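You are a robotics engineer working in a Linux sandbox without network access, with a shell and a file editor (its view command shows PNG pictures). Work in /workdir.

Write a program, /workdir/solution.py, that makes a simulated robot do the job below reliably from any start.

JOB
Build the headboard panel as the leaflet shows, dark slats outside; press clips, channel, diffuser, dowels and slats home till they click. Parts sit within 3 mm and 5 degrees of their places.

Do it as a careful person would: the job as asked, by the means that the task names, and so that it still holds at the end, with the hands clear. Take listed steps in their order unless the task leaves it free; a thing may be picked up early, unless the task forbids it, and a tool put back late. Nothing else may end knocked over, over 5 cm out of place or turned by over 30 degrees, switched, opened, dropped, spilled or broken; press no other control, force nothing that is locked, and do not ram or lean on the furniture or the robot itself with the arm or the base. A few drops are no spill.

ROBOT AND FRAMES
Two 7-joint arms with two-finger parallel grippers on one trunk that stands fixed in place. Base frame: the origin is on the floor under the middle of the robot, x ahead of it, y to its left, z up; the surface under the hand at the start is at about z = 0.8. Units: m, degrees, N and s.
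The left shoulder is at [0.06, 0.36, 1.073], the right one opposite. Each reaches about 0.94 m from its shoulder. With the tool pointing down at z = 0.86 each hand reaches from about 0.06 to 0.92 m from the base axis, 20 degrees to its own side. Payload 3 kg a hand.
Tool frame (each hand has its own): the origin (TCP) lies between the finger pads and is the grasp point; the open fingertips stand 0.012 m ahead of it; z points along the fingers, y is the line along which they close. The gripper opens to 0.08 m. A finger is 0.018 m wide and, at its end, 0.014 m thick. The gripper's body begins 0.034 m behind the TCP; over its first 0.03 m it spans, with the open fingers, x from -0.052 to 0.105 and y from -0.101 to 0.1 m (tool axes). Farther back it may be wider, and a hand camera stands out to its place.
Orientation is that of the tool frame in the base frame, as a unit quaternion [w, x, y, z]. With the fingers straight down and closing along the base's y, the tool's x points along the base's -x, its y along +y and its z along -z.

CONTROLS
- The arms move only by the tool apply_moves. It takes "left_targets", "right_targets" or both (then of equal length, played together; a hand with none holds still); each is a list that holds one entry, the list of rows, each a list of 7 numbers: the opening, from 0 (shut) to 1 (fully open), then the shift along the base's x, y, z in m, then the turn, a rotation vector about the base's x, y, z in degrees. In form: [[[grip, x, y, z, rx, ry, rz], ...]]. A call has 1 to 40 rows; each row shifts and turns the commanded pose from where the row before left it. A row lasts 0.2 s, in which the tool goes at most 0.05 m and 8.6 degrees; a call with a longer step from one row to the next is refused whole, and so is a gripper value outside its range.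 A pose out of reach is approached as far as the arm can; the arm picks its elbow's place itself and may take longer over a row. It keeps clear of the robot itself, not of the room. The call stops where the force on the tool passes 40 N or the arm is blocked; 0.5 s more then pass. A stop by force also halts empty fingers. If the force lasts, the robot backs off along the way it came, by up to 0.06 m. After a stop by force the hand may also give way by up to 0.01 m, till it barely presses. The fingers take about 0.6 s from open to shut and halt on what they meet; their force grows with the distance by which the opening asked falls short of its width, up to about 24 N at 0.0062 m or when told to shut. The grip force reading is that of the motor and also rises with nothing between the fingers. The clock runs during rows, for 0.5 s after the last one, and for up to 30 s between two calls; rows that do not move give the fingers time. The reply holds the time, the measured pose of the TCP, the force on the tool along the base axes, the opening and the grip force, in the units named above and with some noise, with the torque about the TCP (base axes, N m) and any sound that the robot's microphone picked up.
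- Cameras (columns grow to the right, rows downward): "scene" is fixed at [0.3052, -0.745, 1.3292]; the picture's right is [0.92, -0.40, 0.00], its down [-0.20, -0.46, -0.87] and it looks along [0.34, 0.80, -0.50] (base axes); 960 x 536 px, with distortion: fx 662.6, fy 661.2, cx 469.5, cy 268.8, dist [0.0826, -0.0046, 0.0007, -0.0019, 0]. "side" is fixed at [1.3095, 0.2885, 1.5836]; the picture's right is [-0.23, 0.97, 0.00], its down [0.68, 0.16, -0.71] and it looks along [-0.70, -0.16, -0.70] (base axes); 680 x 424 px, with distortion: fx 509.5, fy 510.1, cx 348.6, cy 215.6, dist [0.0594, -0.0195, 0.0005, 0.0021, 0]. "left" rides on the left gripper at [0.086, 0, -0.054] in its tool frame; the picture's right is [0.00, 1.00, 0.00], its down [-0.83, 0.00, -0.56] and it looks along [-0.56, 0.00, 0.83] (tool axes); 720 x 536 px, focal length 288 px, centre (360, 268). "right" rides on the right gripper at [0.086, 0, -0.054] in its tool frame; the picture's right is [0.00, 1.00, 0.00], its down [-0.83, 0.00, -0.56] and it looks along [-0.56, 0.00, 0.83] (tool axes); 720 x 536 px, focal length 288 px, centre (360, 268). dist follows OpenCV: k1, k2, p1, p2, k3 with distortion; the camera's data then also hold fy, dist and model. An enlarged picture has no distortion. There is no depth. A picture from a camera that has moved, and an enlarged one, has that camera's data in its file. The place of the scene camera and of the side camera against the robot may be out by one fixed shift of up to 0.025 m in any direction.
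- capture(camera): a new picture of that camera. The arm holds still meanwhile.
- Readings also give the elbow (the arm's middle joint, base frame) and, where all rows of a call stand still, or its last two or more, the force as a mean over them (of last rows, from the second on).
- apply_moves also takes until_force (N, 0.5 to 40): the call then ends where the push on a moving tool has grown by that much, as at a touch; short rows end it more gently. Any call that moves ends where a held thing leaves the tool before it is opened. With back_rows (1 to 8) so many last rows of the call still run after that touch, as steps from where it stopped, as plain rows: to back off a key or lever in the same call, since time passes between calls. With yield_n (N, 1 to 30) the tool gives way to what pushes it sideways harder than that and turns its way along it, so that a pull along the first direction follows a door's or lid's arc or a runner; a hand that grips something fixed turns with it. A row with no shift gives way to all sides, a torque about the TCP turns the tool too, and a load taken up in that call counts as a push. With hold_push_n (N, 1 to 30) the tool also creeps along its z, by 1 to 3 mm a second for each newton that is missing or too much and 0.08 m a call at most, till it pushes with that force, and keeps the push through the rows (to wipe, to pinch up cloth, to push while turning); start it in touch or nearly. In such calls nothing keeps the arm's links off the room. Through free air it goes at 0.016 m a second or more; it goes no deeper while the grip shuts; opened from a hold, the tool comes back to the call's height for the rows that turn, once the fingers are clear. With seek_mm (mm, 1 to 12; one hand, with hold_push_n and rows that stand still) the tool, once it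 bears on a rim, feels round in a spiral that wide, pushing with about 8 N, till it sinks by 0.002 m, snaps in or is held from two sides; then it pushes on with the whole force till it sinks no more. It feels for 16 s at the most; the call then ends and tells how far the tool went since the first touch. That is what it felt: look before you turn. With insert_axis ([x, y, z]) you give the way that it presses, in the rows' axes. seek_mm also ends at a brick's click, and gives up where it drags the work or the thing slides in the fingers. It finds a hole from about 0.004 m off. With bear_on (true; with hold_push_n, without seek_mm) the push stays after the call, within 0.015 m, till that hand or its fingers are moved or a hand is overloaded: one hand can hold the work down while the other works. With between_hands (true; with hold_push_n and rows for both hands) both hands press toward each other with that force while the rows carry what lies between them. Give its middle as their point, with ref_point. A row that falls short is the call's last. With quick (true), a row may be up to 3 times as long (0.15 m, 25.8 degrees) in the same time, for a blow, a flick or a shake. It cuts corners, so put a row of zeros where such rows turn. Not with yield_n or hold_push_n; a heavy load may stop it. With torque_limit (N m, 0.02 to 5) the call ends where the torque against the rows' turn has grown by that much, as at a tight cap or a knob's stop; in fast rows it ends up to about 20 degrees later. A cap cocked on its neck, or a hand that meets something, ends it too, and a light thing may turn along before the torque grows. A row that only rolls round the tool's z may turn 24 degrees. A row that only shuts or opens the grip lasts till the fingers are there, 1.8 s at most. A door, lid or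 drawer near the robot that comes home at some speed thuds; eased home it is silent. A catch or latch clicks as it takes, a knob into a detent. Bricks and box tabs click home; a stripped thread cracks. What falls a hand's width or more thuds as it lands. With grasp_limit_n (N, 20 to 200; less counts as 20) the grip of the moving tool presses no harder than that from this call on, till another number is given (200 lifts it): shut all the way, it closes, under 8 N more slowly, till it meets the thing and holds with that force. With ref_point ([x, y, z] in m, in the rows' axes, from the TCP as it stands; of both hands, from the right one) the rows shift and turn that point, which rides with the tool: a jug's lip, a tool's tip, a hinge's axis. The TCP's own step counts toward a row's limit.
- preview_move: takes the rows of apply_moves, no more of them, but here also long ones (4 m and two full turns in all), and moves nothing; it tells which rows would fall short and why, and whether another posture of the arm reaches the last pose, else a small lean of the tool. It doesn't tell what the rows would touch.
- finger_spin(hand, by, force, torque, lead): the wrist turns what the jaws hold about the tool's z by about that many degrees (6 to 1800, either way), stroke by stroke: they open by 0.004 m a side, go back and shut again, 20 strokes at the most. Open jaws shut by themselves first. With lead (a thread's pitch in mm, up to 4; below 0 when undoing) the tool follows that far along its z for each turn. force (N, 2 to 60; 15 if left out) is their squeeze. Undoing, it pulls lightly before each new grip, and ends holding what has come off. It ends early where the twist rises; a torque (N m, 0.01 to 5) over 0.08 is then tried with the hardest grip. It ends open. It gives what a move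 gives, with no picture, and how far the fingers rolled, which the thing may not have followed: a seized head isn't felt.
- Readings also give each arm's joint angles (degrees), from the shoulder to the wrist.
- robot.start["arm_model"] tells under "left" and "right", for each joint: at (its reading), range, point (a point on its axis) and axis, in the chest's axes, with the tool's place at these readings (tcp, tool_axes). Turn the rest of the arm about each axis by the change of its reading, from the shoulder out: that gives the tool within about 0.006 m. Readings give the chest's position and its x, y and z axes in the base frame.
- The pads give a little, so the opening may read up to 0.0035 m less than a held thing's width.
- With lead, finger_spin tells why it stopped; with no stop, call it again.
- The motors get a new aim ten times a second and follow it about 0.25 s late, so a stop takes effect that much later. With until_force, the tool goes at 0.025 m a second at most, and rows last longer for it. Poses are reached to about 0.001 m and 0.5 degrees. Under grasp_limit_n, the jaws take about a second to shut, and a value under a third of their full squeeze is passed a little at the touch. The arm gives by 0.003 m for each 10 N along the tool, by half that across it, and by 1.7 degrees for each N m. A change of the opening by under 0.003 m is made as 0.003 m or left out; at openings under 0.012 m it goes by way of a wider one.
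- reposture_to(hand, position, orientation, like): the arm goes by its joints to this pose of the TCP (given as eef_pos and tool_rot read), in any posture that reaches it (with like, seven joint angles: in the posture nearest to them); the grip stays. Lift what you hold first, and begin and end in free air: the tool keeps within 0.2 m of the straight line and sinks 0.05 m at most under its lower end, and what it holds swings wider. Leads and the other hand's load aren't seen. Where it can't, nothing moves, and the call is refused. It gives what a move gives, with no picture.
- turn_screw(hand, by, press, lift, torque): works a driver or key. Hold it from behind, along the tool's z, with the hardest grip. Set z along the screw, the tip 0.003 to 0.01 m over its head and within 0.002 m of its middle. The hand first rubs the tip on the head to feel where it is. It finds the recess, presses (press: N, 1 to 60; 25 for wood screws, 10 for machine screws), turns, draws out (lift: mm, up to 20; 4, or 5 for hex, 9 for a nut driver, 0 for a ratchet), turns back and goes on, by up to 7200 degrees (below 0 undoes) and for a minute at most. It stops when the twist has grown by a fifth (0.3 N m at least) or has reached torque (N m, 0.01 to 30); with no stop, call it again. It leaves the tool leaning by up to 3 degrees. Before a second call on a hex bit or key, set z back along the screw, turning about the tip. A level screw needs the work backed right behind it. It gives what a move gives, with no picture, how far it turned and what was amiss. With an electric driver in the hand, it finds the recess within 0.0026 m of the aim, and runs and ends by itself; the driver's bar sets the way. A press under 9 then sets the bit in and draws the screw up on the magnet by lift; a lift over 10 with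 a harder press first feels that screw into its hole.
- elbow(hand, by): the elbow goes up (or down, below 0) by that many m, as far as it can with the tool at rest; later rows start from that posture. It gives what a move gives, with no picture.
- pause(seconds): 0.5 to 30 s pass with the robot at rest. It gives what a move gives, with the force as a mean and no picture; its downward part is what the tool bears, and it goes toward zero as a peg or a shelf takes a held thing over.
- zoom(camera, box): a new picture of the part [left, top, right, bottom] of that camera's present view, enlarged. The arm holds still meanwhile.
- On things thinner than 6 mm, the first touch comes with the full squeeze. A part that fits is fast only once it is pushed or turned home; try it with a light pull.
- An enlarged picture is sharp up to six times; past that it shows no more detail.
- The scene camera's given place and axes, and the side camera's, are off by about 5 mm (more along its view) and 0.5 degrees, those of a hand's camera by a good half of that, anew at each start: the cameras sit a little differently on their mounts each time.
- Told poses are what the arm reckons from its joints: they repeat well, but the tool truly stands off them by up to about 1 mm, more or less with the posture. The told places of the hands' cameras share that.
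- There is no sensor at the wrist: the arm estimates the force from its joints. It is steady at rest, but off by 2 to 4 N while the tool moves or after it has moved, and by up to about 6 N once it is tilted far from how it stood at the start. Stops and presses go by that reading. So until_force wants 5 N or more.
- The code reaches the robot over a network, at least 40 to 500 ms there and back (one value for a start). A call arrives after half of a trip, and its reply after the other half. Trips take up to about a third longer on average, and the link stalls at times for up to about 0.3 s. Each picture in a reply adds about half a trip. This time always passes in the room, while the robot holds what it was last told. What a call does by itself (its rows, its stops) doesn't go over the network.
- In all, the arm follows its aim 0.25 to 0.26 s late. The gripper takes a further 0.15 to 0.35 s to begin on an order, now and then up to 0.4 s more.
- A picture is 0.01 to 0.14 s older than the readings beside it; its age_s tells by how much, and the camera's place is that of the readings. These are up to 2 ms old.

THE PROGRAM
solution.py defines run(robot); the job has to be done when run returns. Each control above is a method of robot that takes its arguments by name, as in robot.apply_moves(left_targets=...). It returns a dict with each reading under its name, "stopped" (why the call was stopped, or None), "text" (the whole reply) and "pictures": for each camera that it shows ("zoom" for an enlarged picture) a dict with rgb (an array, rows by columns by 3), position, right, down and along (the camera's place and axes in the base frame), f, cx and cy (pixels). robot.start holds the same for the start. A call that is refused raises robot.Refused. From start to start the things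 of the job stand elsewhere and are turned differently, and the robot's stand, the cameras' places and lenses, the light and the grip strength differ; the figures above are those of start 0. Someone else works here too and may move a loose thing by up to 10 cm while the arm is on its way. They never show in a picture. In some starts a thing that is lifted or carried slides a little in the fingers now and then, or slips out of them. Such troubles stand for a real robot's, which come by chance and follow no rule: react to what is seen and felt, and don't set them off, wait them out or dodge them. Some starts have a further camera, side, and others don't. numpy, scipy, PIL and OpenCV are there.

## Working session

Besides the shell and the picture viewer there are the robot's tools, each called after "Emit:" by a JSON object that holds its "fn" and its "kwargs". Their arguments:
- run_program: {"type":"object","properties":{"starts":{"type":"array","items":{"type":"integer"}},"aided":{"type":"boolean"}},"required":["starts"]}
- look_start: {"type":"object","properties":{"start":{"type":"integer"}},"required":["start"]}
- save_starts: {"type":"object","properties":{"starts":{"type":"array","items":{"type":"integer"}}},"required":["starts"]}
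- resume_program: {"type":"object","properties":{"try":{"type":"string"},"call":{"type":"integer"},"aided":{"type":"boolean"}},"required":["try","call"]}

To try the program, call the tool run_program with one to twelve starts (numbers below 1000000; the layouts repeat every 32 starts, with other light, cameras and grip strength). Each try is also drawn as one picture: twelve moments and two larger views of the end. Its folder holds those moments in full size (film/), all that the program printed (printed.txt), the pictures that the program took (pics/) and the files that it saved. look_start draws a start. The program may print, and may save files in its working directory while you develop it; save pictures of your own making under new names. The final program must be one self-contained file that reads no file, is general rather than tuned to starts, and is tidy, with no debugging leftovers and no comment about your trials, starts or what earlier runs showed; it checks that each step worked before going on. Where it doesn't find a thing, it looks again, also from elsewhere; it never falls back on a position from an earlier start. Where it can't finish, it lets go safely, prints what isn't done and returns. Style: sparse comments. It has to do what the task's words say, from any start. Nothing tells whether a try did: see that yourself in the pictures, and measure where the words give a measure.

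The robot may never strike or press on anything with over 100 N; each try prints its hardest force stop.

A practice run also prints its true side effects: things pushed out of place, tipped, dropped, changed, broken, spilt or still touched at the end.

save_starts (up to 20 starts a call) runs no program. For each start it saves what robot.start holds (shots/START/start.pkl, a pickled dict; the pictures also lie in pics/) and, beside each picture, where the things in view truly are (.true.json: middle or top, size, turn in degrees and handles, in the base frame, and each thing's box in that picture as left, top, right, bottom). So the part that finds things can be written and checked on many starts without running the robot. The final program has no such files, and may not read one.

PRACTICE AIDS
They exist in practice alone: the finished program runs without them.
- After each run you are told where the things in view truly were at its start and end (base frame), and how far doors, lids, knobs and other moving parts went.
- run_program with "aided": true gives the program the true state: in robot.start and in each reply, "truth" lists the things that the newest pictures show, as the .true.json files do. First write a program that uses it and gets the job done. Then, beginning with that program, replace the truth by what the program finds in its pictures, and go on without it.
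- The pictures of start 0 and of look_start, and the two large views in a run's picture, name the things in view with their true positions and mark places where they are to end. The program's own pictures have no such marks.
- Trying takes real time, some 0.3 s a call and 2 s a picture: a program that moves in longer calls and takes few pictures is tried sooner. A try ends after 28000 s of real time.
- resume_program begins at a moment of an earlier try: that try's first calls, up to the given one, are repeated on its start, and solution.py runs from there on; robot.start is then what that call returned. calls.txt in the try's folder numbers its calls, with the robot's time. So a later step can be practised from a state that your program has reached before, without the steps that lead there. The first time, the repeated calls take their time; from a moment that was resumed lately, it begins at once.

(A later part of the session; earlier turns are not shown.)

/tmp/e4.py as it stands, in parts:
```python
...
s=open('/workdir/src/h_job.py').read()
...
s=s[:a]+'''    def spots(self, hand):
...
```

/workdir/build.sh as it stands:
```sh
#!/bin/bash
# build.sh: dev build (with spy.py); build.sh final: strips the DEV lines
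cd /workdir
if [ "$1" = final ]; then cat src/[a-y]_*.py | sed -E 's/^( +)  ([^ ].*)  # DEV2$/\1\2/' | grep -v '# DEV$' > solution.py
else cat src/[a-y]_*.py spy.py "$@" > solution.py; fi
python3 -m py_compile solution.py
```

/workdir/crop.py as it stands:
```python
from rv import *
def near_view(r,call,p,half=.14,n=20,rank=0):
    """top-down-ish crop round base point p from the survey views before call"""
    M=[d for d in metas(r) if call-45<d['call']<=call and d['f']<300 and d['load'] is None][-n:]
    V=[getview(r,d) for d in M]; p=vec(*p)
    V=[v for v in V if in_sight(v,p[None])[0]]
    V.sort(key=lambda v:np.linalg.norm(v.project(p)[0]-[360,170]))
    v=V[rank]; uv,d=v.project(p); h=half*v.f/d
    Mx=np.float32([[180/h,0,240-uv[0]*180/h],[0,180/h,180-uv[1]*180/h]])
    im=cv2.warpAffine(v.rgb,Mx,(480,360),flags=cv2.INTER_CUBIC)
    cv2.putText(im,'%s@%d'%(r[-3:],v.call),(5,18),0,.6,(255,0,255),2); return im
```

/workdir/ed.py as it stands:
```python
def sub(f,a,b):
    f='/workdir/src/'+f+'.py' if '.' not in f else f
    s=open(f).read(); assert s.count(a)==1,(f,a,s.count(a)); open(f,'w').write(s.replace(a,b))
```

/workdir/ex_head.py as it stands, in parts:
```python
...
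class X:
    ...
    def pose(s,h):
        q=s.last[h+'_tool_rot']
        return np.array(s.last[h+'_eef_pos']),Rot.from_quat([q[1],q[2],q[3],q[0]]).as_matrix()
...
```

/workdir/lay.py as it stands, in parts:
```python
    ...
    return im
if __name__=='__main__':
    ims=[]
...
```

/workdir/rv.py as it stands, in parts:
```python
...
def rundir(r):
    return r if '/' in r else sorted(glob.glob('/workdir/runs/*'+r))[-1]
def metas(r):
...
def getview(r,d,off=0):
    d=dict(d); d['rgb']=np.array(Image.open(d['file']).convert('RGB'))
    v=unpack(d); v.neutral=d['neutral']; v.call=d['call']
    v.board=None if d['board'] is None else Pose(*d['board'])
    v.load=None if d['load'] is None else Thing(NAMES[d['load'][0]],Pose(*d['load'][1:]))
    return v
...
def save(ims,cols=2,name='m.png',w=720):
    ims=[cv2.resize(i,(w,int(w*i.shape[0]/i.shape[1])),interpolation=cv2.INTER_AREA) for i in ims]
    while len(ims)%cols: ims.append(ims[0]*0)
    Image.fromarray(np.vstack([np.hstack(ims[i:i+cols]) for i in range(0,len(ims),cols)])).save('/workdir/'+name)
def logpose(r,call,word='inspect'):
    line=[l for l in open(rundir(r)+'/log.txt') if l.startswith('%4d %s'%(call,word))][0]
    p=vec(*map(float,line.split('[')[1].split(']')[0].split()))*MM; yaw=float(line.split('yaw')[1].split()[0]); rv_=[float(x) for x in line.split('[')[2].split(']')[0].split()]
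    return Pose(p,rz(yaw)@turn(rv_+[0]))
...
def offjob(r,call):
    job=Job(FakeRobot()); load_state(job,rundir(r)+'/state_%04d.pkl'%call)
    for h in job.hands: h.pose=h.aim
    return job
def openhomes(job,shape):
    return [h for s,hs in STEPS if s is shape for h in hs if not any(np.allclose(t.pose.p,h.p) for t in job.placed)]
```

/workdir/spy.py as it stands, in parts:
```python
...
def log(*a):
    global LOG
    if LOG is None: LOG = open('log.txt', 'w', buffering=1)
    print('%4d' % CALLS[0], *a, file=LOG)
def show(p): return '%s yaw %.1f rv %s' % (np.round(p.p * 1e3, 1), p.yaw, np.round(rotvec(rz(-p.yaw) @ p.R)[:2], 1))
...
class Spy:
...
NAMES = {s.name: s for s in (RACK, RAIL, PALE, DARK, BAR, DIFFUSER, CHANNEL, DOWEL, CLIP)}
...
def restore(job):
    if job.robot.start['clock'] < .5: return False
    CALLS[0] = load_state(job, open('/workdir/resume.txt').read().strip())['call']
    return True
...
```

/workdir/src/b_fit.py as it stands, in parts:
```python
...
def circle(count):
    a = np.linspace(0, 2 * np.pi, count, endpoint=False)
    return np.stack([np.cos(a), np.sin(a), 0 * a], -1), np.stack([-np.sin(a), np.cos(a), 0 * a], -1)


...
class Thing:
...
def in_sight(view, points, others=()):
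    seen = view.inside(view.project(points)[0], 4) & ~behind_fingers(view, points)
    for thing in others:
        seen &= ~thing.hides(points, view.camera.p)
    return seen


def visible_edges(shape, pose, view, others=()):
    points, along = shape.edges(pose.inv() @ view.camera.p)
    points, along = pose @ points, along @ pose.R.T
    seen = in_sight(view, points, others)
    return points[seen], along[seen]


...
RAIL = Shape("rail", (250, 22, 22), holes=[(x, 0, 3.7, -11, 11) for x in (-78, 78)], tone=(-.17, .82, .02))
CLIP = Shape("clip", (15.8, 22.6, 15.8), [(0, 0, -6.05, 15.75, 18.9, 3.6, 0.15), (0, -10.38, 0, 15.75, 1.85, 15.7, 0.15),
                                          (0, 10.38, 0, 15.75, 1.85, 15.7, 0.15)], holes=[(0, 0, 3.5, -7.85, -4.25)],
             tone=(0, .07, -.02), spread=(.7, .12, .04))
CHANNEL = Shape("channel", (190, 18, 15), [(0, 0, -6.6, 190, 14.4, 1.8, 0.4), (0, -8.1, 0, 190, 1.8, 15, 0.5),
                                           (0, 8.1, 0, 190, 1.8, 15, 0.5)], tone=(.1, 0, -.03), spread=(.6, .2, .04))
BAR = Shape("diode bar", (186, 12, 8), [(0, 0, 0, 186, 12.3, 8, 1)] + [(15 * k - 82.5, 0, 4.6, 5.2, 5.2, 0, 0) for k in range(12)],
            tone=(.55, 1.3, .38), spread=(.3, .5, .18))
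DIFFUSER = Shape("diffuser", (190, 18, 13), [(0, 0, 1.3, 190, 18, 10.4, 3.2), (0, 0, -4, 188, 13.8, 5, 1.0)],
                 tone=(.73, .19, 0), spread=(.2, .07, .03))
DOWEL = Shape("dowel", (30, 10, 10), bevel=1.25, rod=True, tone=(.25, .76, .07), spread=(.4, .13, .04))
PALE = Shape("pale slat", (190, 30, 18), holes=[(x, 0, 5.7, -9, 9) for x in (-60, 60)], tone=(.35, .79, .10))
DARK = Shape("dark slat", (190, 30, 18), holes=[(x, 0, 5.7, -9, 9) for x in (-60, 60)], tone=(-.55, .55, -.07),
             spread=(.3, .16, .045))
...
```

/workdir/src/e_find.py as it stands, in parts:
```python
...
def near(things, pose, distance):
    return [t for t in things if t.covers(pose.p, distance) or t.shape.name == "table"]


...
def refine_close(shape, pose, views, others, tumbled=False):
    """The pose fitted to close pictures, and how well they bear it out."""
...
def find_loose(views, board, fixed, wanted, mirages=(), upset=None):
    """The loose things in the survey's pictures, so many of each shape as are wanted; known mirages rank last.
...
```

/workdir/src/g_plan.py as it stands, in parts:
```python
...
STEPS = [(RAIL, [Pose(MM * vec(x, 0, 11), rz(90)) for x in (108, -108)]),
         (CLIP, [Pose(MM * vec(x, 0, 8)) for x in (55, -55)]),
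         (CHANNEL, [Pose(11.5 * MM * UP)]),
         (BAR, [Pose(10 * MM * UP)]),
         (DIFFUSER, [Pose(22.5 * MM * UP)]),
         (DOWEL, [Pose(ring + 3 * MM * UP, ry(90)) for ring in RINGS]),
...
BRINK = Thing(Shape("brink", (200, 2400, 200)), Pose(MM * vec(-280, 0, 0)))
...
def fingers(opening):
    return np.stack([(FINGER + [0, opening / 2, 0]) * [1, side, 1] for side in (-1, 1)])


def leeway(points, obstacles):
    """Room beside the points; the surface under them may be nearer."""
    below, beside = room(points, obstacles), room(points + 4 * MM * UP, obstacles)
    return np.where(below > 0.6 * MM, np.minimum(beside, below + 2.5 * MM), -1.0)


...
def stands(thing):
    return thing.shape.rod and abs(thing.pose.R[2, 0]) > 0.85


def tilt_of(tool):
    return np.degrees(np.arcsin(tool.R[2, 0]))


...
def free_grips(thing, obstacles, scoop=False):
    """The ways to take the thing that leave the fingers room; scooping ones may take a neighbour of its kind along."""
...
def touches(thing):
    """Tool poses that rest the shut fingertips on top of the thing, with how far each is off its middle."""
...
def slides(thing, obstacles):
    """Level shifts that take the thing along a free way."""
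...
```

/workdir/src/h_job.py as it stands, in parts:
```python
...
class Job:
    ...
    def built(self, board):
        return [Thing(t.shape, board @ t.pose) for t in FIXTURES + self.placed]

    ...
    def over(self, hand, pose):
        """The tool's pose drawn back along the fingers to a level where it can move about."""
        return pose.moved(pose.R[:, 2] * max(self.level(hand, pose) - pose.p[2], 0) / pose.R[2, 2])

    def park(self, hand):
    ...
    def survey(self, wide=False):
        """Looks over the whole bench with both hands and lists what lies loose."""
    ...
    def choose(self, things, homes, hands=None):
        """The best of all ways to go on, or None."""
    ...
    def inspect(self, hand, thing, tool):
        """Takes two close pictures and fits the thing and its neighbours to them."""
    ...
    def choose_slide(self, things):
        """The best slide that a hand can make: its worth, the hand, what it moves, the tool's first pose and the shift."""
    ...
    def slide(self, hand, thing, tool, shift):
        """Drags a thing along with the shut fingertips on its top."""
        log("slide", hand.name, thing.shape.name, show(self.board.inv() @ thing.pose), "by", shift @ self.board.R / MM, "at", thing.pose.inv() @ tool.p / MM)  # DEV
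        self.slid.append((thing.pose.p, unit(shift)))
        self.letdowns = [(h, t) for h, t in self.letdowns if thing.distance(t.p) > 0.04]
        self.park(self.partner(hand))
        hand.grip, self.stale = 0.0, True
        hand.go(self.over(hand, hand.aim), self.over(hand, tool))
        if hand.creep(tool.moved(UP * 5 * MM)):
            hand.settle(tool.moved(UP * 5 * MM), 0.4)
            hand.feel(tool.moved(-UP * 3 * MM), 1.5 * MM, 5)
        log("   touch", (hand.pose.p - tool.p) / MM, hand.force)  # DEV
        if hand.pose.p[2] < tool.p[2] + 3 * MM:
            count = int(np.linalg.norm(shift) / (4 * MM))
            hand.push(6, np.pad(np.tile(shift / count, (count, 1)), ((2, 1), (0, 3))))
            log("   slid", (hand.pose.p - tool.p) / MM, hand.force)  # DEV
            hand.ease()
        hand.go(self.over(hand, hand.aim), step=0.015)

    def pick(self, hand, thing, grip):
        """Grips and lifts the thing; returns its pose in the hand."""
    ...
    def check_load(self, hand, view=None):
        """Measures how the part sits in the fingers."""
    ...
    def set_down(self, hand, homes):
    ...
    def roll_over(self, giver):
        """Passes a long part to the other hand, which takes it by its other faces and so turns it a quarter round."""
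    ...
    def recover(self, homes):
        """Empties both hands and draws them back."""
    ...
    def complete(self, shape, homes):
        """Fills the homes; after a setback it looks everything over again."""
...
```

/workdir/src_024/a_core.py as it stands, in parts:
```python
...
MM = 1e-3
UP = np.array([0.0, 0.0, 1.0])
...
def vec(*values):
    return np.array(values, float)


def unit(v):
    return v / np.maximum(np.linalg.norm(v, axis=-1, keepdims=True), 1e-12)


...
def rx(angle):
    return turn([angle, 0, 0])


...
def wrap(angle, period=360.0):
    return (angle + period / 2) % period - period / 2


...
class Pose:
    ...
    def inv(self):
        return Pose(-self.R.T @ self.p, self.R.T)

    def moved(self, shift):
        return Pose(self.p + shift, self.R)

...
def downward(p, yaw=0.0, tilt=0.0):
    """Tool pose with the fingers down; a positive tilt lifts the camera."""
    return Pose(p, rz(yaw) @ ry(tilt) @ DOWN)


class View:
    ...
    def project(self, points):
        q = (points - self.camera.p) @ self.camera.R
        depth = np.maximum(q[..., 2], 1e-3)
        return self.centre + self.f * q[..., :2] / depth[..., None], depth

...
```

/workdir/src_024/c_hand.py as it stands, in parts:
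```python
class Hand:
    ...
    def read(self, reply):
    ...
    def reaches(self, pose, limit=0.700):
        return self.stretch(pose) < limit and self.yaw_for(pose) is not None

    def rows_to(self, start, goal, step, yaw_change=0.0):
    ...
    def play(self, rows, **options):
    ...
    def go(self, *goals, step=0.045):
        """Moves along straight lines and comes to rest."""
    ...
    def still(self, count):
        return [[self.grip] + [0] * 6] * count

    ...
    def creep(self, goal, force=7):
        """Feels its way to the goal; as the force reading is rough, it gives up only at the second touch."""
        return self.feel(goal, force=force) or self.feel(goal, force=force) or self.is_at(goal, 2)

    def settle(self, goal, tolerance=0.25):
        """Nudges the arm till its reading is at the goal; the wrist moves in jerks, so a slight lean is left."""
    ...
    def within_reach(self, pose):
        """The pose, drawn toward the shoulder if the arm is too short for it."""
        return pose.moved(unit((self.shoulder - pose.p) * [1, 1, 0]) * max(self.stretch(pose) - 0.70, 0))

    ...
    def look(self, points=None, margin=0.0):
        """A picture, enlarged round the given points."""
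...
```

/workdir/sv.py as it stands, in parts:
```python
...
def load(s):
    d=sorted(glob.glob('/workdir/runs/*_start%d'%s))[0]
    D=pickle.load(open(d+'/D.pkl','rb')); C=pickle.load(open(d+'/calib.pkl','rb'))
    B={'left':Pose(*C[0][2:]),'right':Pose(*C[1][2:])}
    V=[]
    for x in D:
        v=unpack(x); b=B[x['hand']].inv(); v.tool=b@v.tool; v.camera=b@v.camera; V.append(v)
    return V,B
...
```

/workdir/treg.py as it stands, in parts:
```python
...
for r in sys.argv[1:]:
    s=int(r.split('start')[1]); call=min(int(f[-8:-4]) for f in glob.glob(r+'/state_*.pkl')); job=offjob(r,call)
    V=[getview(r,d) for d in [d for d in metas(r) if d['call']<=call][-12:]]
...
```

```bash
cd /workdir && cat > tup.py <<'EOF'
# tup.py RUN:CALL:shape ... : redo the survey that ended at/before CALL with that shape upset; plan; draw
from rv import *
from crop import near_view
import time
def resurvey(r,call,name):
    lines=[int(l[:5]) for l in open(rundir(r)+'/log.txt') if l[5:].startswith('survey') or l[4:].startswith(' survey')]
    i=max(k for k,c in enumerate(lines) if c<=call); end=lines[i]
    sts=[int(f[-8:-4]) for f in sorted(glob.glob(rundir(r)+'/state_*.pkl'))]
    job=offjob(r,min(s for s in sts if s>=end))
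    M=[d for d in metas(r) if d['call']<=end and d['f']<300 and d['load'] is None]
    n=0
    while n<len(M) and n<18 and abs(M[-1-n]['tp'][2]-M[-1]['tp'][2])<.01 and (i==0 or M[-1-n]['call']>lines[i-1]): n+=1
    n=18 if n>=18 else 12
    V=[getview(r,d) for d in M[-n:]]
    for v in V: v.neutral=[h for h in job.hands if h.name==v.d['hand']][0].neutral
    shape=[s for s in NAMES.values() if s.name.startswith(name)][0]
    t=time.time(); job.loose=find_loose(V,job.board,job.built(job.board),job.wanted,upset=shape); job.upset=shape
    print(r,end,n,'views %.0fs'%(time.time()-t),'missing',{s.name:k-sum(x.shape is s for x in job.loose) for s,k in job.wanted.items() if k!=sum(x.shape is s for x in job.loose)})
    return job,V,shape,end
def crop(V,things,p,half=.14,extra=()):
    V=[v for v in V if in_sight(v,p[None])[0]]; V.sort(key=lambda v:np.linalg.norm(v.project(p)[0]-[360,170]))
    v=V[0]; uv,d=v.project(p); h=half*v.f/d; k=180/h
    Mx=np.float32([[k,0,240-uv[0]*k],[0,k,180-uv[1]*k]]); im=cv2.warpAffine(v.rgb,Mx,(480,360),flags=cv2.INTER_CUBIC)
    f=lambda P:np.int32((v.project(P)[0]*k+Mx[:,2])*4)
    for t in things:
        for u in f(visible_edges(t.shape,t.pose,v)[0]): cv2.circle(im,tuple(u.tolist()),4,(255,0,255),-1,cv2.LINE_AA,2)
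    for P in extra: cv2.polylines(im,[f(P)],True,(0,255,0),1,cv2.LINE_AA,2)
    return im
if __name__=='__main__':
    ims=[]
    for a in sys.argv[1:]:
        r,call,name=a.split(':'); job,V,shape,end=resurvey(r,int(call),name)
        things=[t for t in job.loose if t.shape is shape]
        for x in things: print('   ',show(job.board.inv()@x.pose),'%.2f'%x.worth)
        if not things: continue
        homes=openhomes(job,shape); t=time.time(); plan=job.choose(things,homes); extra=[]
        if plan:
            p=plan[2].pose.p; g=plan[3]; print('   plan',plan[1].name,'%.1f'%plan[0],'direct',plan[4],'w',g.width,'held',(g.tool.inv()@plan[2].pose.p)/MM)
            extra=[g.tool@(MM*vec((-9,s*g.opening/2/MM,12.4),(9,s*g.opening/2/MM,12.4),(9,s*(g.opening/2/MM+14),12.4),(-9,s*(g.opening/2/MM+14),12.4))) for s in (-1,1)]
        else:
            w,h,m,tool,shift=job.choose_slide(things); p=things[0].pose.p
            if h:
                print('   slide %.2f'%w,h.name,m.shape.name,shift/MM,'%.0fs'%(time.time()-t)); p=m.pose.p
                foot=tool@(MM*vec((-9,-14,12.4),(9,-14,12.4),(9,14,12.4),(-9,14,12.4))); extra=[foot,foot+shift]
            else: print('   NO slide')
        im=crop(V,things,p,.11 if shape.long else .06,extra); cv2.putText(im,a[-14:],(5,18),0,.6,(255,255,0),2); ims.append(im)
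    save(ims,3,os.environ.get('OUT','m.png'),480)
EOF
(OUT=m.png python3 tup.py 164:1241:dowel 173:1286:dowel 175:1238:dowel 169:119:rail 169:571:diff 173:364:diode > /tmp/o1 2>&1 &
OUT=m2.png python3 tup.py 175:391:clip 161:240:rail 168:264:rail 163:147:rail 168:629:chan 174:1500:pale > /tmp/o2 2>&1; wait); cat /tmp/o1 /tmp/o2
```

```text
164 1237 12 views 27s missing {}
    [-165.   -16.3  -22. ] yaw 124.1 rv [-0.  0.] 0.77
    [-126.2  111.3   -8.8] yaw 93.1 rv [ -0.9 -21. ] 0.74
   plan right -3.1 direct False w None held [ 3.   0.  13.4]
173 1286 12 views 9s missing {}
    [-90.  160.9 -13. ] yaw 75.1 rv [-0.  0.] 0.80
   slide 1.27 left dowel [10.36 38.64  0.  ] 8s
175 1238 12 views 54s missing {}
    [-103.9  141.5  -13. ] yaw -2.2 rv [0. 0.] 0.79
   slide 1.41 left dowel [-59.95   2.33   0.  ] 7s
169 119 12 views 33s missing {}
    [  -2.6 -377.    -7.1] yaw 4.7 rv [0. 0.] 0.90
    [   1.5 -344.5   -7.1] yaw 0.4 rv [0. 0.] 0.88
   slide 2.43 right rail [-0.03 15.    0.  ] 9s
169 571 18 views 23s missing {}
    [ -0.3 -22.2   6.5] yaw 1.0 rv [0. 0.] 0.88
   slide 2.25 right diffuser [-12.23 -21.8    0.  ] 3s
173 364 12 views 20s missing {}
    [  17.5 -132.7   -9.3] yaw -0.2 rv [-0.5 -2.5] 0.75
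   slide 2.18 right diode bar [-12.61 -21.59   0.  ] 1s
175 391 12 views 90s missing {}
    [ -11.4 -147.8  -10.8] yaw 154.3 rv [-179.9    0. ] 0.68
   slide 0.44 right channel [-8.65 -5.02  0.  ] 3s
161 164 12 views 41s missing {}
    [ -21.9 -409.    -7. ] yaw 7.6 rv [-0.  0.] 0.92
    [-43.1 -34.   11. ] yaw 83.8 rv [90. -0.] 0.84
   plan right 6.6 direct False w 0.021999999999999995 held [-60.    0.    6.4]
168 260 18 views 49s missing {}
    [-108.7   25.6   27.6] yaw 89.7 rv [92.9 -0.2] 0.84
   plan right 6.6 direct False w 0.021999999999999995 held [-60.    0.    6.4]
163 147 12 views 71s missing {'clip': 1}
    [ -15.4 -220.4    1.4] yaw 3.8 rv [-43.4   1.7] 0.81
   plan right 5.0 direct False w None held [-0.  -0.  11.5]
168 629 12 views 44s missing {}
    [  28.9 -144.1   -9. ] yaw 179.5 rv [90. -0.] 0.74
   slide 2.44 right channel [-13.06  -7.38   0.  ] 3s
174 1447 12 views 6s missing {}
    [ 34.7 385.   -9. ] yaw -0.1 rv [-0.  0.] 0.95
    [ 31.2 228.6  -3. ] yaw 168.8 rv [90. -0.] 0.79
   plan left 12.0 direct True w 0.03 held [-0.   0.  10.4]
```

View /workdir/m.png

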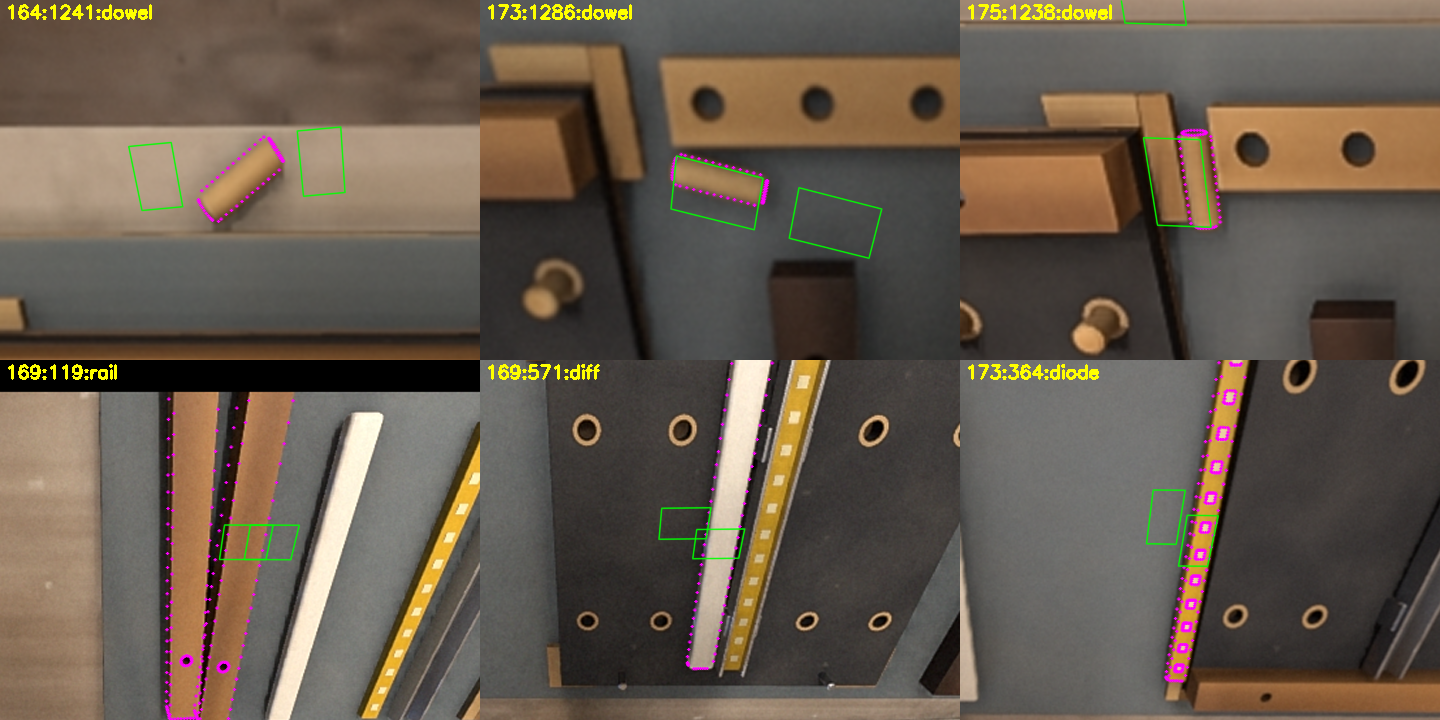

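View /workdir/m2.png

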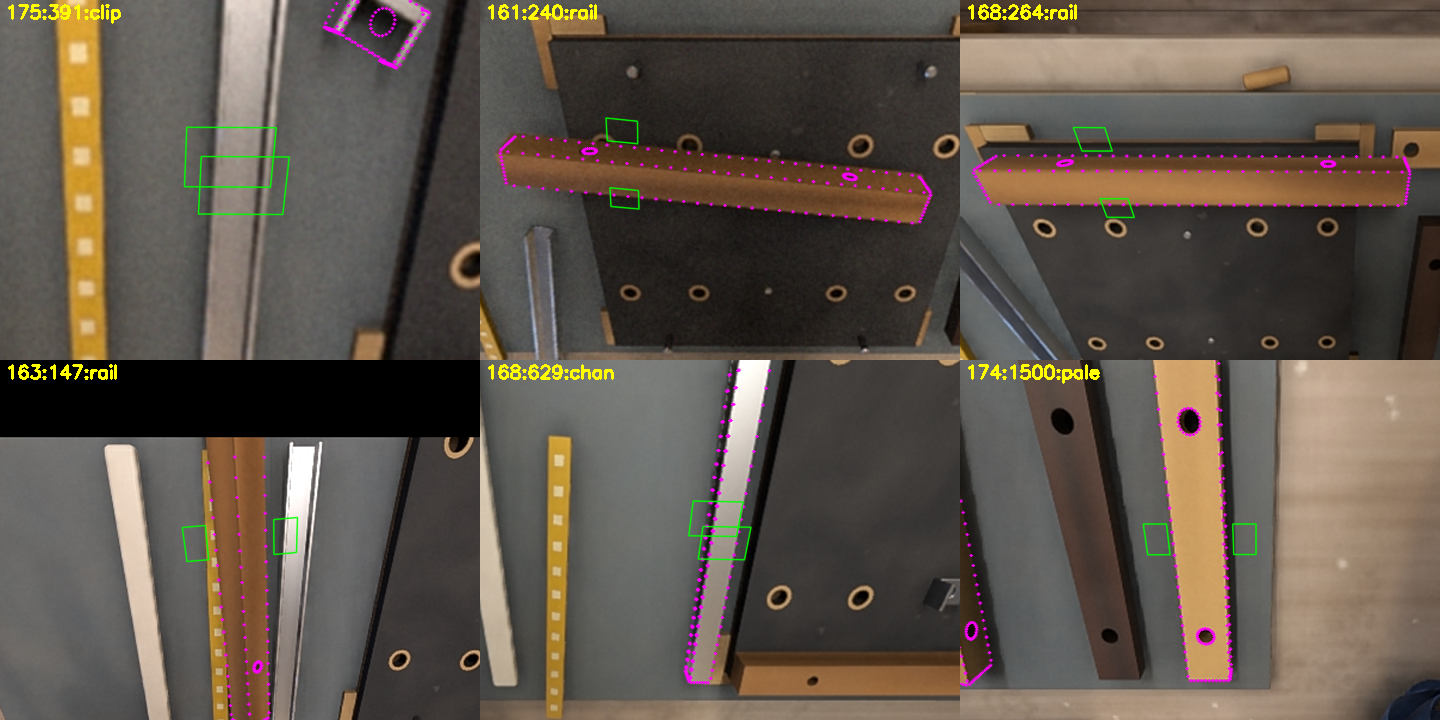

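```bash
cd /workdir && cat > ex8.py <<'EOF'


def run(robot):
    robot = Spy(robot); job = Job(robot); restore(job)
    def guard(f, *a):
        try: f(*a)
        except (Trouble, robot.Refused) as t:
            log('TROUBLE', t); job.recover([]); job.survey()
    def drag(shape, cross):
        for thing in [t for t in job.loose if t.shape is shape and not stands(t)]:
            hand = job.hands[int(thing.pose.p[1] > job.board.p[1])]
            obstacles = job.obstacles(hand, thing)
            shifts = [s for s in slides(thing, obstacles) if abs(np.linalg.norm(s) - .025) < 1e-4 and abs(abs(unit(s) @ thing.pose.R[:, 0]) - (not cross)) < .01]
            def pickone():
                for off, tool in sorted(touches(thing), key=lambda o: o[0] + abs(wrap(o[1].yaw - 180)) / 900):
                    for s in shifts:
                        if hand.reaches(tool) and hand.reaches(tool.moved(s)) and leeway(tool @ fingers(0).reshape(-1, 3) + (np.linspace(0, 1, 6)[:, None] * s)[:, None], obstacles).min() > 2 * MM:
                            return tool, s
            if not pickone(): continue
            job.inspect(hand, thing, pickone()[0])
            if not pickone(): continue
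            tool, s = pickone(); p0 = thing.pose
            job.slide(hand, thing, tool, s)
            views = []
            for d in (0.04, -0.04):
                hand.grip = .9
                hand.go(hand.within_reach(downward(p0.p + [-.02, d, .11]))); views.append(hand.look(p0 @ shape.corners, .05))
            fits = [refine_close(shape, p0.moved(s * k), views, near(job.built(hand.board), p0, .1)) for k in (0, .5, 1)]
            thing.pose = max(fits, key=lambda f: f[1])[0]
            log('RESULT', shape.name, 'asked', s / MM, 'got', (thing.pose.p - p0.p) / MM, [round(float(f[1]), 2) for f in fits], show(thing.pose))
            return
        log('no drag', shape.name)
    for shape, cross in ((DOWEL, 0), (DOWEL, 1), (RAIL, 0), (PALE, 0), (BAR, 1), (CHANNEL, 0), (DIFFUSER, 0), (CLIP, 0)):
        guard(drag, shape, cross)
    def roll(shape, times):
        thing = [t for t in job.loose if t.shape is shape][0]
        hand = job.hands[int(thing.pose.p[1] > job.board.p[1])]
        def grip(): 
            gs = [g for g in free_grips(thing, job.obstacles(hand, thing)) if hand.reaches(g.tool) and (g.tool.inv() @ thing.pose.p)[0] < -.055 and abs(tilt_of(g.tool)) < 5]
            return max(gs, key=lambda g: g.liking)
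        job.inspect(hand, thing, grip().tool); job.pick(hand, thing, grip())
        for k in range(times):
            if k: hand.load.pose = hand.load.pose @ Pose([0, 0, 0], rx(0))
            hand = job.roll_over(hand)
            try: job.check_load(hand)
            except Trouble as t: log('T', t)
        job.set_down(hand, [])
    for shape in (RAIL, BAR, CHANNEL, DIFFUSER, PALE):
        guard(roll, shape, 1)
    job.survey()
    for h in job.hands: job.park(h)
EOF
./build.sh ex8.py && echo /workdir/runs/024_start160/state_0074.pkl > resume.txt && head -5 runs/024_start160/log.txt | cut -c1-700
```

```text
  23 calib right [689.7  50.  827. ] yaw -0.0 rv [0. 0.] 0.07
  45 calib left [689.8  50.1 827.4] yaw -0.1 rv [0. 0.] 0.06
  74 survey [('rack', -115, 280, -13, 0.96), ('rail', 0, -400, -7, 0.93), ('rail', 0, -345, -7, 0.88), ('pale slat', 35, 255, -9, 0.95), ('pale slat', 76, 394, -9, 0.91), ('dark slat', 34, 320, -9, 0.89), ('dark slat', 32, 173, -9, 0.89), ('diode bar', 0, -239, -14, 0.83), ('diffuser', 36, -287, -7, 0.8), ('dowel', -89, 275, -13, 0.86), ('dowel', -22, 460, -22, 0.86), ('dowel', -48, 372, -13, 0.84), ('dowel', -164, -34, -22, 0.84), ('dowel', -142, 251, -13, 0.83), ('dowel', -134, 475, -22, 0.78), ('dowel', -158, 190, -17, 0.77), ('dowel', 94, 486, -22, 0.74), ('channel', 35, -185, -11, 0.81), ('clip', -122, -229, -10, 0.78), ('clip', -165, -132, -20, 0.75)]
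  74 --- advance rail 2 cpu 81
  78 inspect right rail [   0.5 -344.9   -7.4] yaw 0.1 rv [0. 0.] moved 0.4 worth 0.93 last 0.91
```

Emit:
{"fn": "resume_program", "kwargs": {"try": "024_start160", "call": 74}}

```text
start 160: the program ran to its end; ended at 737 s after 304 calls; force stops 0; side effects: none; picture: runs/026_start160/film.png
truly, at the start (base frame, m): oak edge rail middle [0.69, -0.295, 0.82], turned 0.0 degrees; oak edge rail middle [0.69, -0.35, 0.82], turned 0.0 degrees; yellow diode bar middle [0.69, -0.189, 0.813], turned -96.0 degrees; steel channel clip middle [0.525, -0.082, 0.808], turned -97.0 degrees; steel channel clip middle [0.568, -0.179, 0.817], turned -54.0 degrees; aluminium light channel middle [0.725, -0.135, 0.816], turned -90.0 degrees; opal diffuser middle [0.725, -0.239, 0.815], turned -90.0 degrees; slat dowel middle [0.557, 0.525, 0.805], turned 105.0 degrees; slat dowel middle [0.785, 0.536, 0.805], turned 42.0 degrees; slat dowel middle [0.643, 0.421, 0.814], turned 80.0 degrees; slat dowel middle [0.668, 0.509, 0.805], turned 162.0 degrees; slat dowel middle [0.532, 0.24, 0.811], turned 143.0 degrees; slat dowel middle [0.548, 0.301, 0.814], turned 14.0 degrees; slat dowel middle [0.601, 0.325, 0.814], turned -22.0 degrees; slat dowel middle [0.526, 0.016, 0.805], turned 16.0 degrees; pale oak slat middle [0.766, 0.444, 0.818], turned 106.0 degrees
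truly, at the end (base frame, m): oak edge rail middle [0.69, -0.295, 0.82], turned 0.0 degrees; oak edge rail middle [0.691, 0.05, 0.838], turned 90.0 degrees; yellow diode bar middle [0.692, -0.17, 0.813], turned -102.0 degrees; steel channel clip middle [0.525, -0.082, 0.808], turned -97.0 degrees; steel channel clip middle [0.572, -0.176, 0.817], turned -54.0 degrees; aluminium light channel middle [0.69, -0.115, 0.818], turned 92.0 degrees; opal diffuser middle [0.614, 0.02, 0.836], turned 5.0 degrees; slat dowel middle [0.557, 0.525, 0.805], turned 105.0 degrees; slat dowel middle [0.785, 0.536, 0.805], turned 42.0 degrees; slat dowel middle [0.643, 0.421, 0.814], turned 80.0 degrees; slat dowel middle [0.66, 0.512, 0.805], turned 163.0 degrees; slat dowel middle [0.532, 0.24, 0.81], turned 150.0 degrees; slat dowel middle [0.548, 0.301, 0.814], turned 14.0 degrees; slat dowel middle [0.607, 0.336, 0.814], turned -22.0 degrees; slat dowel middle [0.526, 0.016, 0.805], turned 16.0 degrees; pale oak slat middle [0.766, 0.444, 0.818], turned 106.0 degrees
```

```bash
cd /workdir && cut -c1-210 runs/026_start160/log.txt
```

```text
  78 inspect left dowel [-89.2 275.4 -13. ] yaw 67.5 rv [-0. -0.] moved 0.0 worth 0.92 last 0.87
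  78 slide left dowel [-89.2 275.4 -13. ] yaw 67.5 rv [-0. -0.] by [ 8.7 23.4  0. ] at [ 0.  -3.  17.4]
  81    touch [ 0.1  0.1 -0.9] [-2.7 -0.3  4.9]
  82    slid [ 9.  22.2 -0.8] [-1.7 -2.9  4.4]
  88 RESULT dowel asked [ 8.7 23.4  0. ] got [ 5.2 10.7 -0. ] [0.9, 0.9, 0.72] [606.3 336.3 814.4] yaw 67.3 rv [-0. -0.]
  92 inspect left dowel [-22.4 459.5 -22. ] yaw 73.0 rv [ 0. -0.] moved 0.3 worth 0.92 last 0.88
  92 slide left dowel [-22.4 459.5 -22. ] yaw 73.0 rv [ 0. -0.] by [-23.9   7.3   0. ] at [ 0.   0.  17.4]
  97    touch [ 0.7 -0.3 -0.4] [ 0.5 -0.5  0.3]
  98    slid [-23.3   7.3  -2. ] [-2.9 -1.8  3. ]
 104 RESULT dowel asked [-23.9   7.4   0. ] got [-8.9  2.5 -0. ] [0.91, 0.91, 0.12] [659.3 512.1 805.4] yaw 72.9 rv [-0. -0.]
 109 inspect right rail [   0.6 -400.    -7.4] yaw 0.1 rv [0. 0.] moved 0.7 worth 0.94 last 0.93
 109 slide right rail [   0.6 -400.    -7.4] yaw 0.1 rv [0. 0.] by [25.   0.1  0. ] at [-0.   0.  23.4]
 113    touch [-0.6  0.6 -0.3] [-0.3 -2.2  1.1]
 114    slid [24.3  0.5 -0.3] [-4.7 -2.   5.6]
 120 RESULT rail asked [25.  0.  0.] got [14.3 -0.  -0. ] [0.73, 0.91, 0.91] [ 704.  -349.9  820. ] yaw -0.0 rv [0. 0.]
 125 inspect left pale slat [ 34.4 255.4  -9. ] yaw 0.0 rv [0. 0.] moved 0.6 worth 0.95 last 0.95
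 125 slide left pale slat [ 34.4 255.4  -9. ] yaw 0.0 rv [0. 0.] by [25.  0.  0.] at [-0.   0.  21.4]
 130    touch [-0.3 -0.2 -0.2] [-2.3 -0.1  0.7]
 131    slid [24.3 -0.8 -0.4] [-5.5  0.2  6.8]
 137 RESULT pale slat asked [25. -0. -0.] got [20.  -0.9 -0. ] [0.53, 0.9, 0.9] [744.7 304.5 818.3] yaw -0.1 rv [-0.  0.]
 142 inspect right diode bar [   0.8 -239.1  -14.4] yaw 174.2 rv [ 0. -0.] moved 0.5 worth 0.92 last 0.92
 142 slide right diode bar [   0.8 -239.1  -14.4] yaw 174.2 rv [ 0. -0.] by [ 2.5 24.9  0. ] at [ 0.   0.  16.4]
 148    touch [0.8 0.3 0.3] [-0.8 -1.7  0.4]
 149    slid [ 3.1 22.6  0.3] [-1.2 -7.4  7.2]
 155 RESULT diode bar asked [ 2.6 24.9  0. ] got [ 2.7 21.4 -0. ] [0.11, 0.39, 0.39] [ 692.8 -167.7  813. ] yaw 172.3 rv [-0. -0.]
 159 inspect right channel [  35.5 -185.   -10.9] yaw 0.0 rv [ 0. -0.] moved 0.7 worth 0.88 last 0.93
 159 slide right channel [  35.5 -185.   -10.9] yaw 0.0 rv [ 0. -0.] by [25.  0.  0.] at [ 0.   0.  19.9]
 162    touch [ 0.3 -0.3 -0.3] [-1.9 -2.2  3.7]
 163    slid [24.1 -0.  -0.2] [-4.  -1.8  6.2]
 169 RESULT channel asked [25. -0. -0.] got [13.3  0.3 -0. ] [0.7, 0.8, 0.8] [ 738.2 -134.7  816.5] yaw -0.0 rv [0. 0.]
 173 inspect right diffuser [  35.7 -288.8  -12.2] yaw 0.1 rv [2.2 0.3] moved 5.6 worth 0.93 last 0.91
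 173 slide right diffuser [  35.7 -288.8  -12.2] yaw 0.1 rv [2.2 0.3] by [25.   0.1  0. ] at [-0.1  0.8 19.3]
 178    touch [ 0.2  0.7 -0.4] [-0.4 -2.1  2.1]
 179    slid [25.1  0.6 -0.4] [-4.4 -0.7  6.6]
 185 RESULT diffuser asked [25.   0.1  0. ] got [13.8  0.   0.3] [0.73, 0.85, 0.85] [ 738.6 -238.8  815.5] yaw 0.0 rv [0. 0.]
 189 inspect right clip [-121.5 -229.2  -10.5] yaw 36.0 rv [0. 0.] moved 0.5 worth 0.91 last 0.92
 189 slide right clip [-121.5 -229.2  -10.5] yaw 36.0 rv [0. 0.] by [20.4 14.4  0. ] at [-0.   0.  20.3]
 192    touch [-0.   0.1 -0. ] [-0.9 -1.   1.8]
 193    slid [21.5 15.8  1.7] [ 1.4 -1.3  5. ]
 199 RESULT clip asked [20.5 14.4  0. ] got [4.2 2.8 0. ] [0.87, 0.87, 0.87] [ 572.  -176.1  816.9] yaw 35.5 rv [-0.  0.]
 203 inspect right rail [  14.8 -399.8   -7.4] yaw 0.1 rv [0. 0.] moved 0.2 worth 0.92 last 0.95
 207 picked right rail width 21.5 of 22.0 off [-0.2  0.3 -0.2]
 211 held right rail [-60.2  -0.    8. ] -> [-60.8  -0.3   7.9] turn [ 0.1 -0.3  0.3] worth 0.91
 215 roll right 45 width 21.5 of 22.0 off [ 0.2 -0.   1. ] F [ 0.9  1.9 -0.9]
 220 held left rail [-59.2   0.    8.4] -> [-60.2   0.3   8. ] turn [-0.   0.  -0.3] worth 0.89
 220 set down left rail [ 0.  0. 11.] yaw 90.3 rv [90.  0.] tilt -0
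 232 inspect right diode bar [   2.4 -220.   -14.4] yaw 171.1 rv [0. 0.] moved 2.5 worth 0.23 last 0.33
 232 TROUBLE the diode bar is not where it was
 266 survey [('rack', -115, 280, -13, 0.96), ('rail', 0, -345, -7, 0.88), ('rail', 0, 1, 11, 0.75), ('pale slat', 54, 255, -9, 0.94), ('pale slat', 76, 394, -9, 0.92), ('dark slat', 32, 173, -9, 0.89), ('dark s
 270 inspect right channel [  48.7 -184.8  -10.9] yaw 0.1 rv [0. 0.] moved 0.7 worth 0.84 last 0.94
 274 picked right channel width 16.8 of 18.0 off [-0.4 -0.  -1. ]
 278 held right channel [-60.4  -0.   13.3] -> [-61.1  -0.   13.7] turn [ 0.2 -0.1  0.1] worth 0.93
 282 roll right 45 width 14.0 of 15.0 off [ 0.6 -0.1  1.5] F [ 2.   2.5 -0.5]
 288 held left channel [-58.9   0.    6.4] -> [-60.2   0.    5.1] turn [-0.2 -0.3  0. ] worth 0.92
 288 set down left channel [   0. -165.   -9.] yaw 180.0 rv [89.8  0. ] tilt 0
 300 inspect right diffuser [  49.4 -288.8  -11.9] yaw 0.2 rv [0. 0.] moved 1.2 worth 0.89 last 0.92
 303 picked right diffuser width 17.2 of 18.0 off [ 0.3 -0.2  0.9]
 307 held right diffuser [-59.7   0.   11.8] -> [-60.1  -0.1  12.1] turn [0.  0.2 0.1] worth 0.86
 311 roll right 45 width 12.5 of 13.0 off [ 0.6 -1.3  0.7] F [1.4 1.1 0.4]
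 316 held left diffuser [-59.9   0.    6.4] -> [-60.8   0.3   5.4] turn [ 0.1  0.2 -0.2] worth 0.82
 316 set down left diffuser [-75. -30.   9.] yaw 90.2 rv [90.1 -0. ] tilt -0
 327 inspect left pale slat [ 54.3 254.7  -9. ] yaw -0.0 rv [0. 0.] moved 0.2 worth 0.93 last 0.95
 331 picked left pale slat width 29.3 of 30.0 off [-0.2  0.3  0.2]
 335 held left pale slat [-60.2  -0.   10.5] -> [-60.9   0.1  10.9] turn [ 0.1 -0.  -0.1] worth 0.90
 339 roll left -45 width 17.5 of 18.0 off [-0.2  0.9  0.7] F [-0.5 -1.4 -1.4]
 344 held right pale slat [-59.1   0.   12.4] -> [-60.4  -0.3  13. ] turn [ 0.3 -0.2  0.3] worth 0.89
 344 set down right pale slat [ -29.6 -285.1   -3.3] yaw 179.8 rv [90.3 -0. ] tilt 0
 378 survey [('rack', -115, 280, -13, 0.96), ('rail', 0, -345, -7, 0.88), ('rail', 1, 0, 11, 0.76), ('pale slat', 76, 394, -9, 0.92), ('dark slat', 32, 173, -9, 0.89), ('dark slat', 34, 320, -9, 0.88), ('diode 
```

View /workdir/runs/026_start160/film.png

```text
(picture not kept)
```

```bash
cd /workdir && cat > /tmp/e3.py <<'EOF'
from ed import sub
s=open('src/h_job.py').read()
a=s.index("        if hand.creep(tool.moved(UP * 5 * MM)):\n            hand.settle"); b=s.index("        hand.go(self.over(hand, hand.aim), step=0.015)\n\n    def pick")
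s=s[:a]+'''        hover, pressed = tool.moved(UP * 2 * MM), tool.moved(-UP * 2.5 * MM)
        if hand.creep(hover):
            hand.settle(hover, 0.4)
            hand.play(hand.rows_to(hand.aim, pressed, 1.5 * MM) + hand.still(2)
                      + hand.rows_to(pressed, pressed.moved(shift), 4 * MM) + hand.still(2))
            log("   slid", (hand.pose.p - tool.p) / MM, hand.force)  # DEV
'''+s[b:]
open('src/h_job.py','w').write(s)
EOF
python3 /tmp/e3.py && cat > ex9.py <<'EOF'


def run(robot):
    robot = Spy(robot); job = Job(robot); restore(job)
    def guard(f, *a):
        try: f(*a)
        except (Trouble, robot.Refused) as t:
            log('TROUBLE', t); job.recover([]); job.survey()
    def drag(shape, cross):
        for thing in [t for t in job.loose if t.shape is shape and not stands(t)]:
            hand = job.hands[int(thing.pose.p[1] > job.board.p[1])]
            obstacles = job.obstacles(hand, thing)
            shifts = [s for s in slides(thing, obstacles + [Thing(BRINK.shape, job.board @ BRINK.pose)]) if abs(np.linalg.norm(s) - .025) < 1e-4 and abs(abs(unit(s) @ thing.pose.R[:, 0]) - (not cross)) < .01]
            def pickone():
                for off, tool in sorted(touches(thing), key=lambda o: o[0] + abs(wrap(o[1].yaw - 180)) / 900):
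                    for s in shifts:
                        if hand.reaches(tool) and hand.reaches(tool.moved(s)) and leeway(tool @ fingers(0).reshape(-1, 3) + (np.linspace(0, 1, 6)[:, None] * s)[:, None], obstacles).min() > 2 * MM:
                            return tool, s
            if not pickone(): continue
            job.inspect(hand, thing, pickone()[0])
            if not pickone(): continue
            tool, s = pickone(); p0 = thing.pose
            job.slide(hand, thing, tool, s)
            views = []
            for d in (0.04, -0.04):
                hand.grip = .9
                hand.go(hand.within_reach(downward(p0.p + [-.02, d, .11]))); views.append(hand.look(p0 @ shape.corners, .05))
            fits = [refine_close(shape, p0.moved(s * k), views, near(job.built(hand.board), p0, .1)) for k in (0, .5, 1)]
            thing.pose = max(fits, key=lambda f: f[1])[0]
            log('RESULT', shape.name, 'asked', s / MM, 'got', (thing.pose.p - p0.p) / MM, [round(float(f[1]), 2) for f in fits], show(thing.pose))
            return
        log('no drag', shape.name)
    for shape, cross in ((DOWEL, 0), (CLIP, 0), (CHANNEL, 0)):
        guard(drag, shape, cross)
    def roll(shape, times):
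        thing = [t for t in job.loose if t.shape is shape][0]
        hand = job.hands[int(thing.pose.p[1] > job.board.p[1])]
        def grip(): 
            gs = [g for g in free_grips(thing, job.obstacles(hand, thing)) if hand.reaches(g.tool) and (g.tool.inv() @ thing.pose.p)[0] < -.055 and abs(tilt_of(g.tool)) < 5]
            return max(gs, key=lambda g: g.liking) if gs else None
        if not grip(): return log('no grip', shape.name)
        job.inspect(hand, thing, grip().tool); job.pick(hand, thing, grip())
        hand = job.roll_over(hand)
        if times > 1:
            job.check_load(hand); job.check_load = lambda *a: None
            hand.load.pose = hand.load.pose @ Pose([0, 0, 0], rx(180))
            hand = job.roll_over(hand); del job.check_load
            hand.load.pose = hand.load.pose @ Pose([0, 0, 0], rx(180))
        spots = job.spots
        job.spots = lambda h: [s for s in spots(h) if s[1].p[2] < job.board.p[2]]
        job.set_down(hand, []); del job.spots
    for shape, n in ((RAIL, 1), (BAR, 2), (CHANNEL, 2), (DIFFUSER, 2), (PALE, 2), (DARK, 1)):
        guard(roll, shape, n)
    job.survey()
    try:
        for shape, homes in STEPS: job.complete(shape, list(homes))
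    except Trouble as t: print('FAILED', t)
    for h in job.hands: job.park(h)
EOF
./build.sh ex9.py && ls runs/024_start166/state* | head -1; python3 tup.py 026_start160:378:diff 2>&1 | tail -3
```

```text
runs/024_start166/state_0074.pkl
    job=offjob(r,min(s for s in sts if s>=end))
                 ~~~^^^^^^^^^^^^^^^^^^^^^^^^^^
ValueError: min() iterable argument is empty
```

```bash
cd /workdir && echo /workdir/runs/024_start166/state_0074.pkl > resume.txt
```

```text
(no output)
```

Emit:
{"fn": "resume_program", "kwargs": {"try": "024_start166", "call": 74}}

```text
start 166: the program ran to its end; ended at 2301 s after 890 calls; force stops 1, the hardest at 40 N; side effects: none; picture: runs/027_start166/film.png
truly, at the start (base frame, m): oak edge rail middle [0.69, -0.345, 0.82], turned 0.0 degrees; oak edge rail middle [0.69, -0.4, 0.82], turned 0.0 degrees; yellow diode bar middle [0.725, -0.237, 0.813], turned -90.0 degrees; steel channel clip middle [0.528, -0.174, 0.811], turned 101.0 degrees; steel channel clip middle [0.598, -0.28, 0.817], turned 138.0 degrees; aluminium light channel middle [0.725, -0.185, 0.816], turned -90.0 degrees; opal diffuser middle [0.725, -0.289, 0.815], turned -90.0 degrees; slat dowel middle [0.793, 0.403, 0.814], turned 2.0 degrees; slat dowel middle [0.539, 0.443, 0.805], turned 117.0 degrees; slat dowel middle [0.571, 0.427, 0.814], turned -154.0 degrees; slat dowel middle [0.605, 0.351, 0.814], turned -113.0 degrees; slat dowel middle [0.548, 0.122, 0.814], turned 156.0 degrees; slat dowel middle [0.544, 0.076, 0.814], turned -124.0 degrees; slat dowel middle [0.611, 0.219, 0.814], turned 61.0 degrees; slat dowel middle [0.525, 0.333, 0.805], turned 5.0 degrees; pale oak slat middle [0.685, 0.528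, 0.809], turned 149.0 degrees
truly, at the end (base frame, m): oak edge rail middle [0.798, 0.0, 0.838], turned 90.0 degrees; oak edge rail middle [0.583, 0.0, 0.838], turned 90.0 degrees; yellow diode bar middle [0.715, -0.24, 0.813], turned 90.0 degrees; steel channel clip middle [0.571, -0.24, 0.817], turned 90.0 degrees; steel channel clip middle [0.746, 0.0, 0.835], turned 90.0 degrees; aluminium light channel middle [0.674, -0.18, 0.816], turned 89.0 degrees; opal diffuser middle [0.659, -0.392, 0.815], turned 90.0 degrees; slat dowel middle [0.794, 0.403, 0.814], turned 2.0 degrees; slat dowel middle [0.539, 0.443, 0.805], turned 117.0 degrees; slat dowel middle [0.613, 0.463, 0.805], turned -148.0 degrees; slat dowel middle [0.605, 0.351, 0.814], turned -113.0 degrees; slat dowel middle [0.548, 0.123, 0.814], turned 156.0 degrees; slat dowel middle [0.544, 0.076, 0.814], turned -124.0 degrees; slat dowel middle [0.611, 0.219, 0.814], turned 61.0 degrees; slat dowel middle [0.525, 0.333, 0.805], turned 5.0 degrees; pale oak slat middle [0.685, 0.528, 0.809], turned 149.0 degrees
FAILED something is in the way of the fingers at the clip
```

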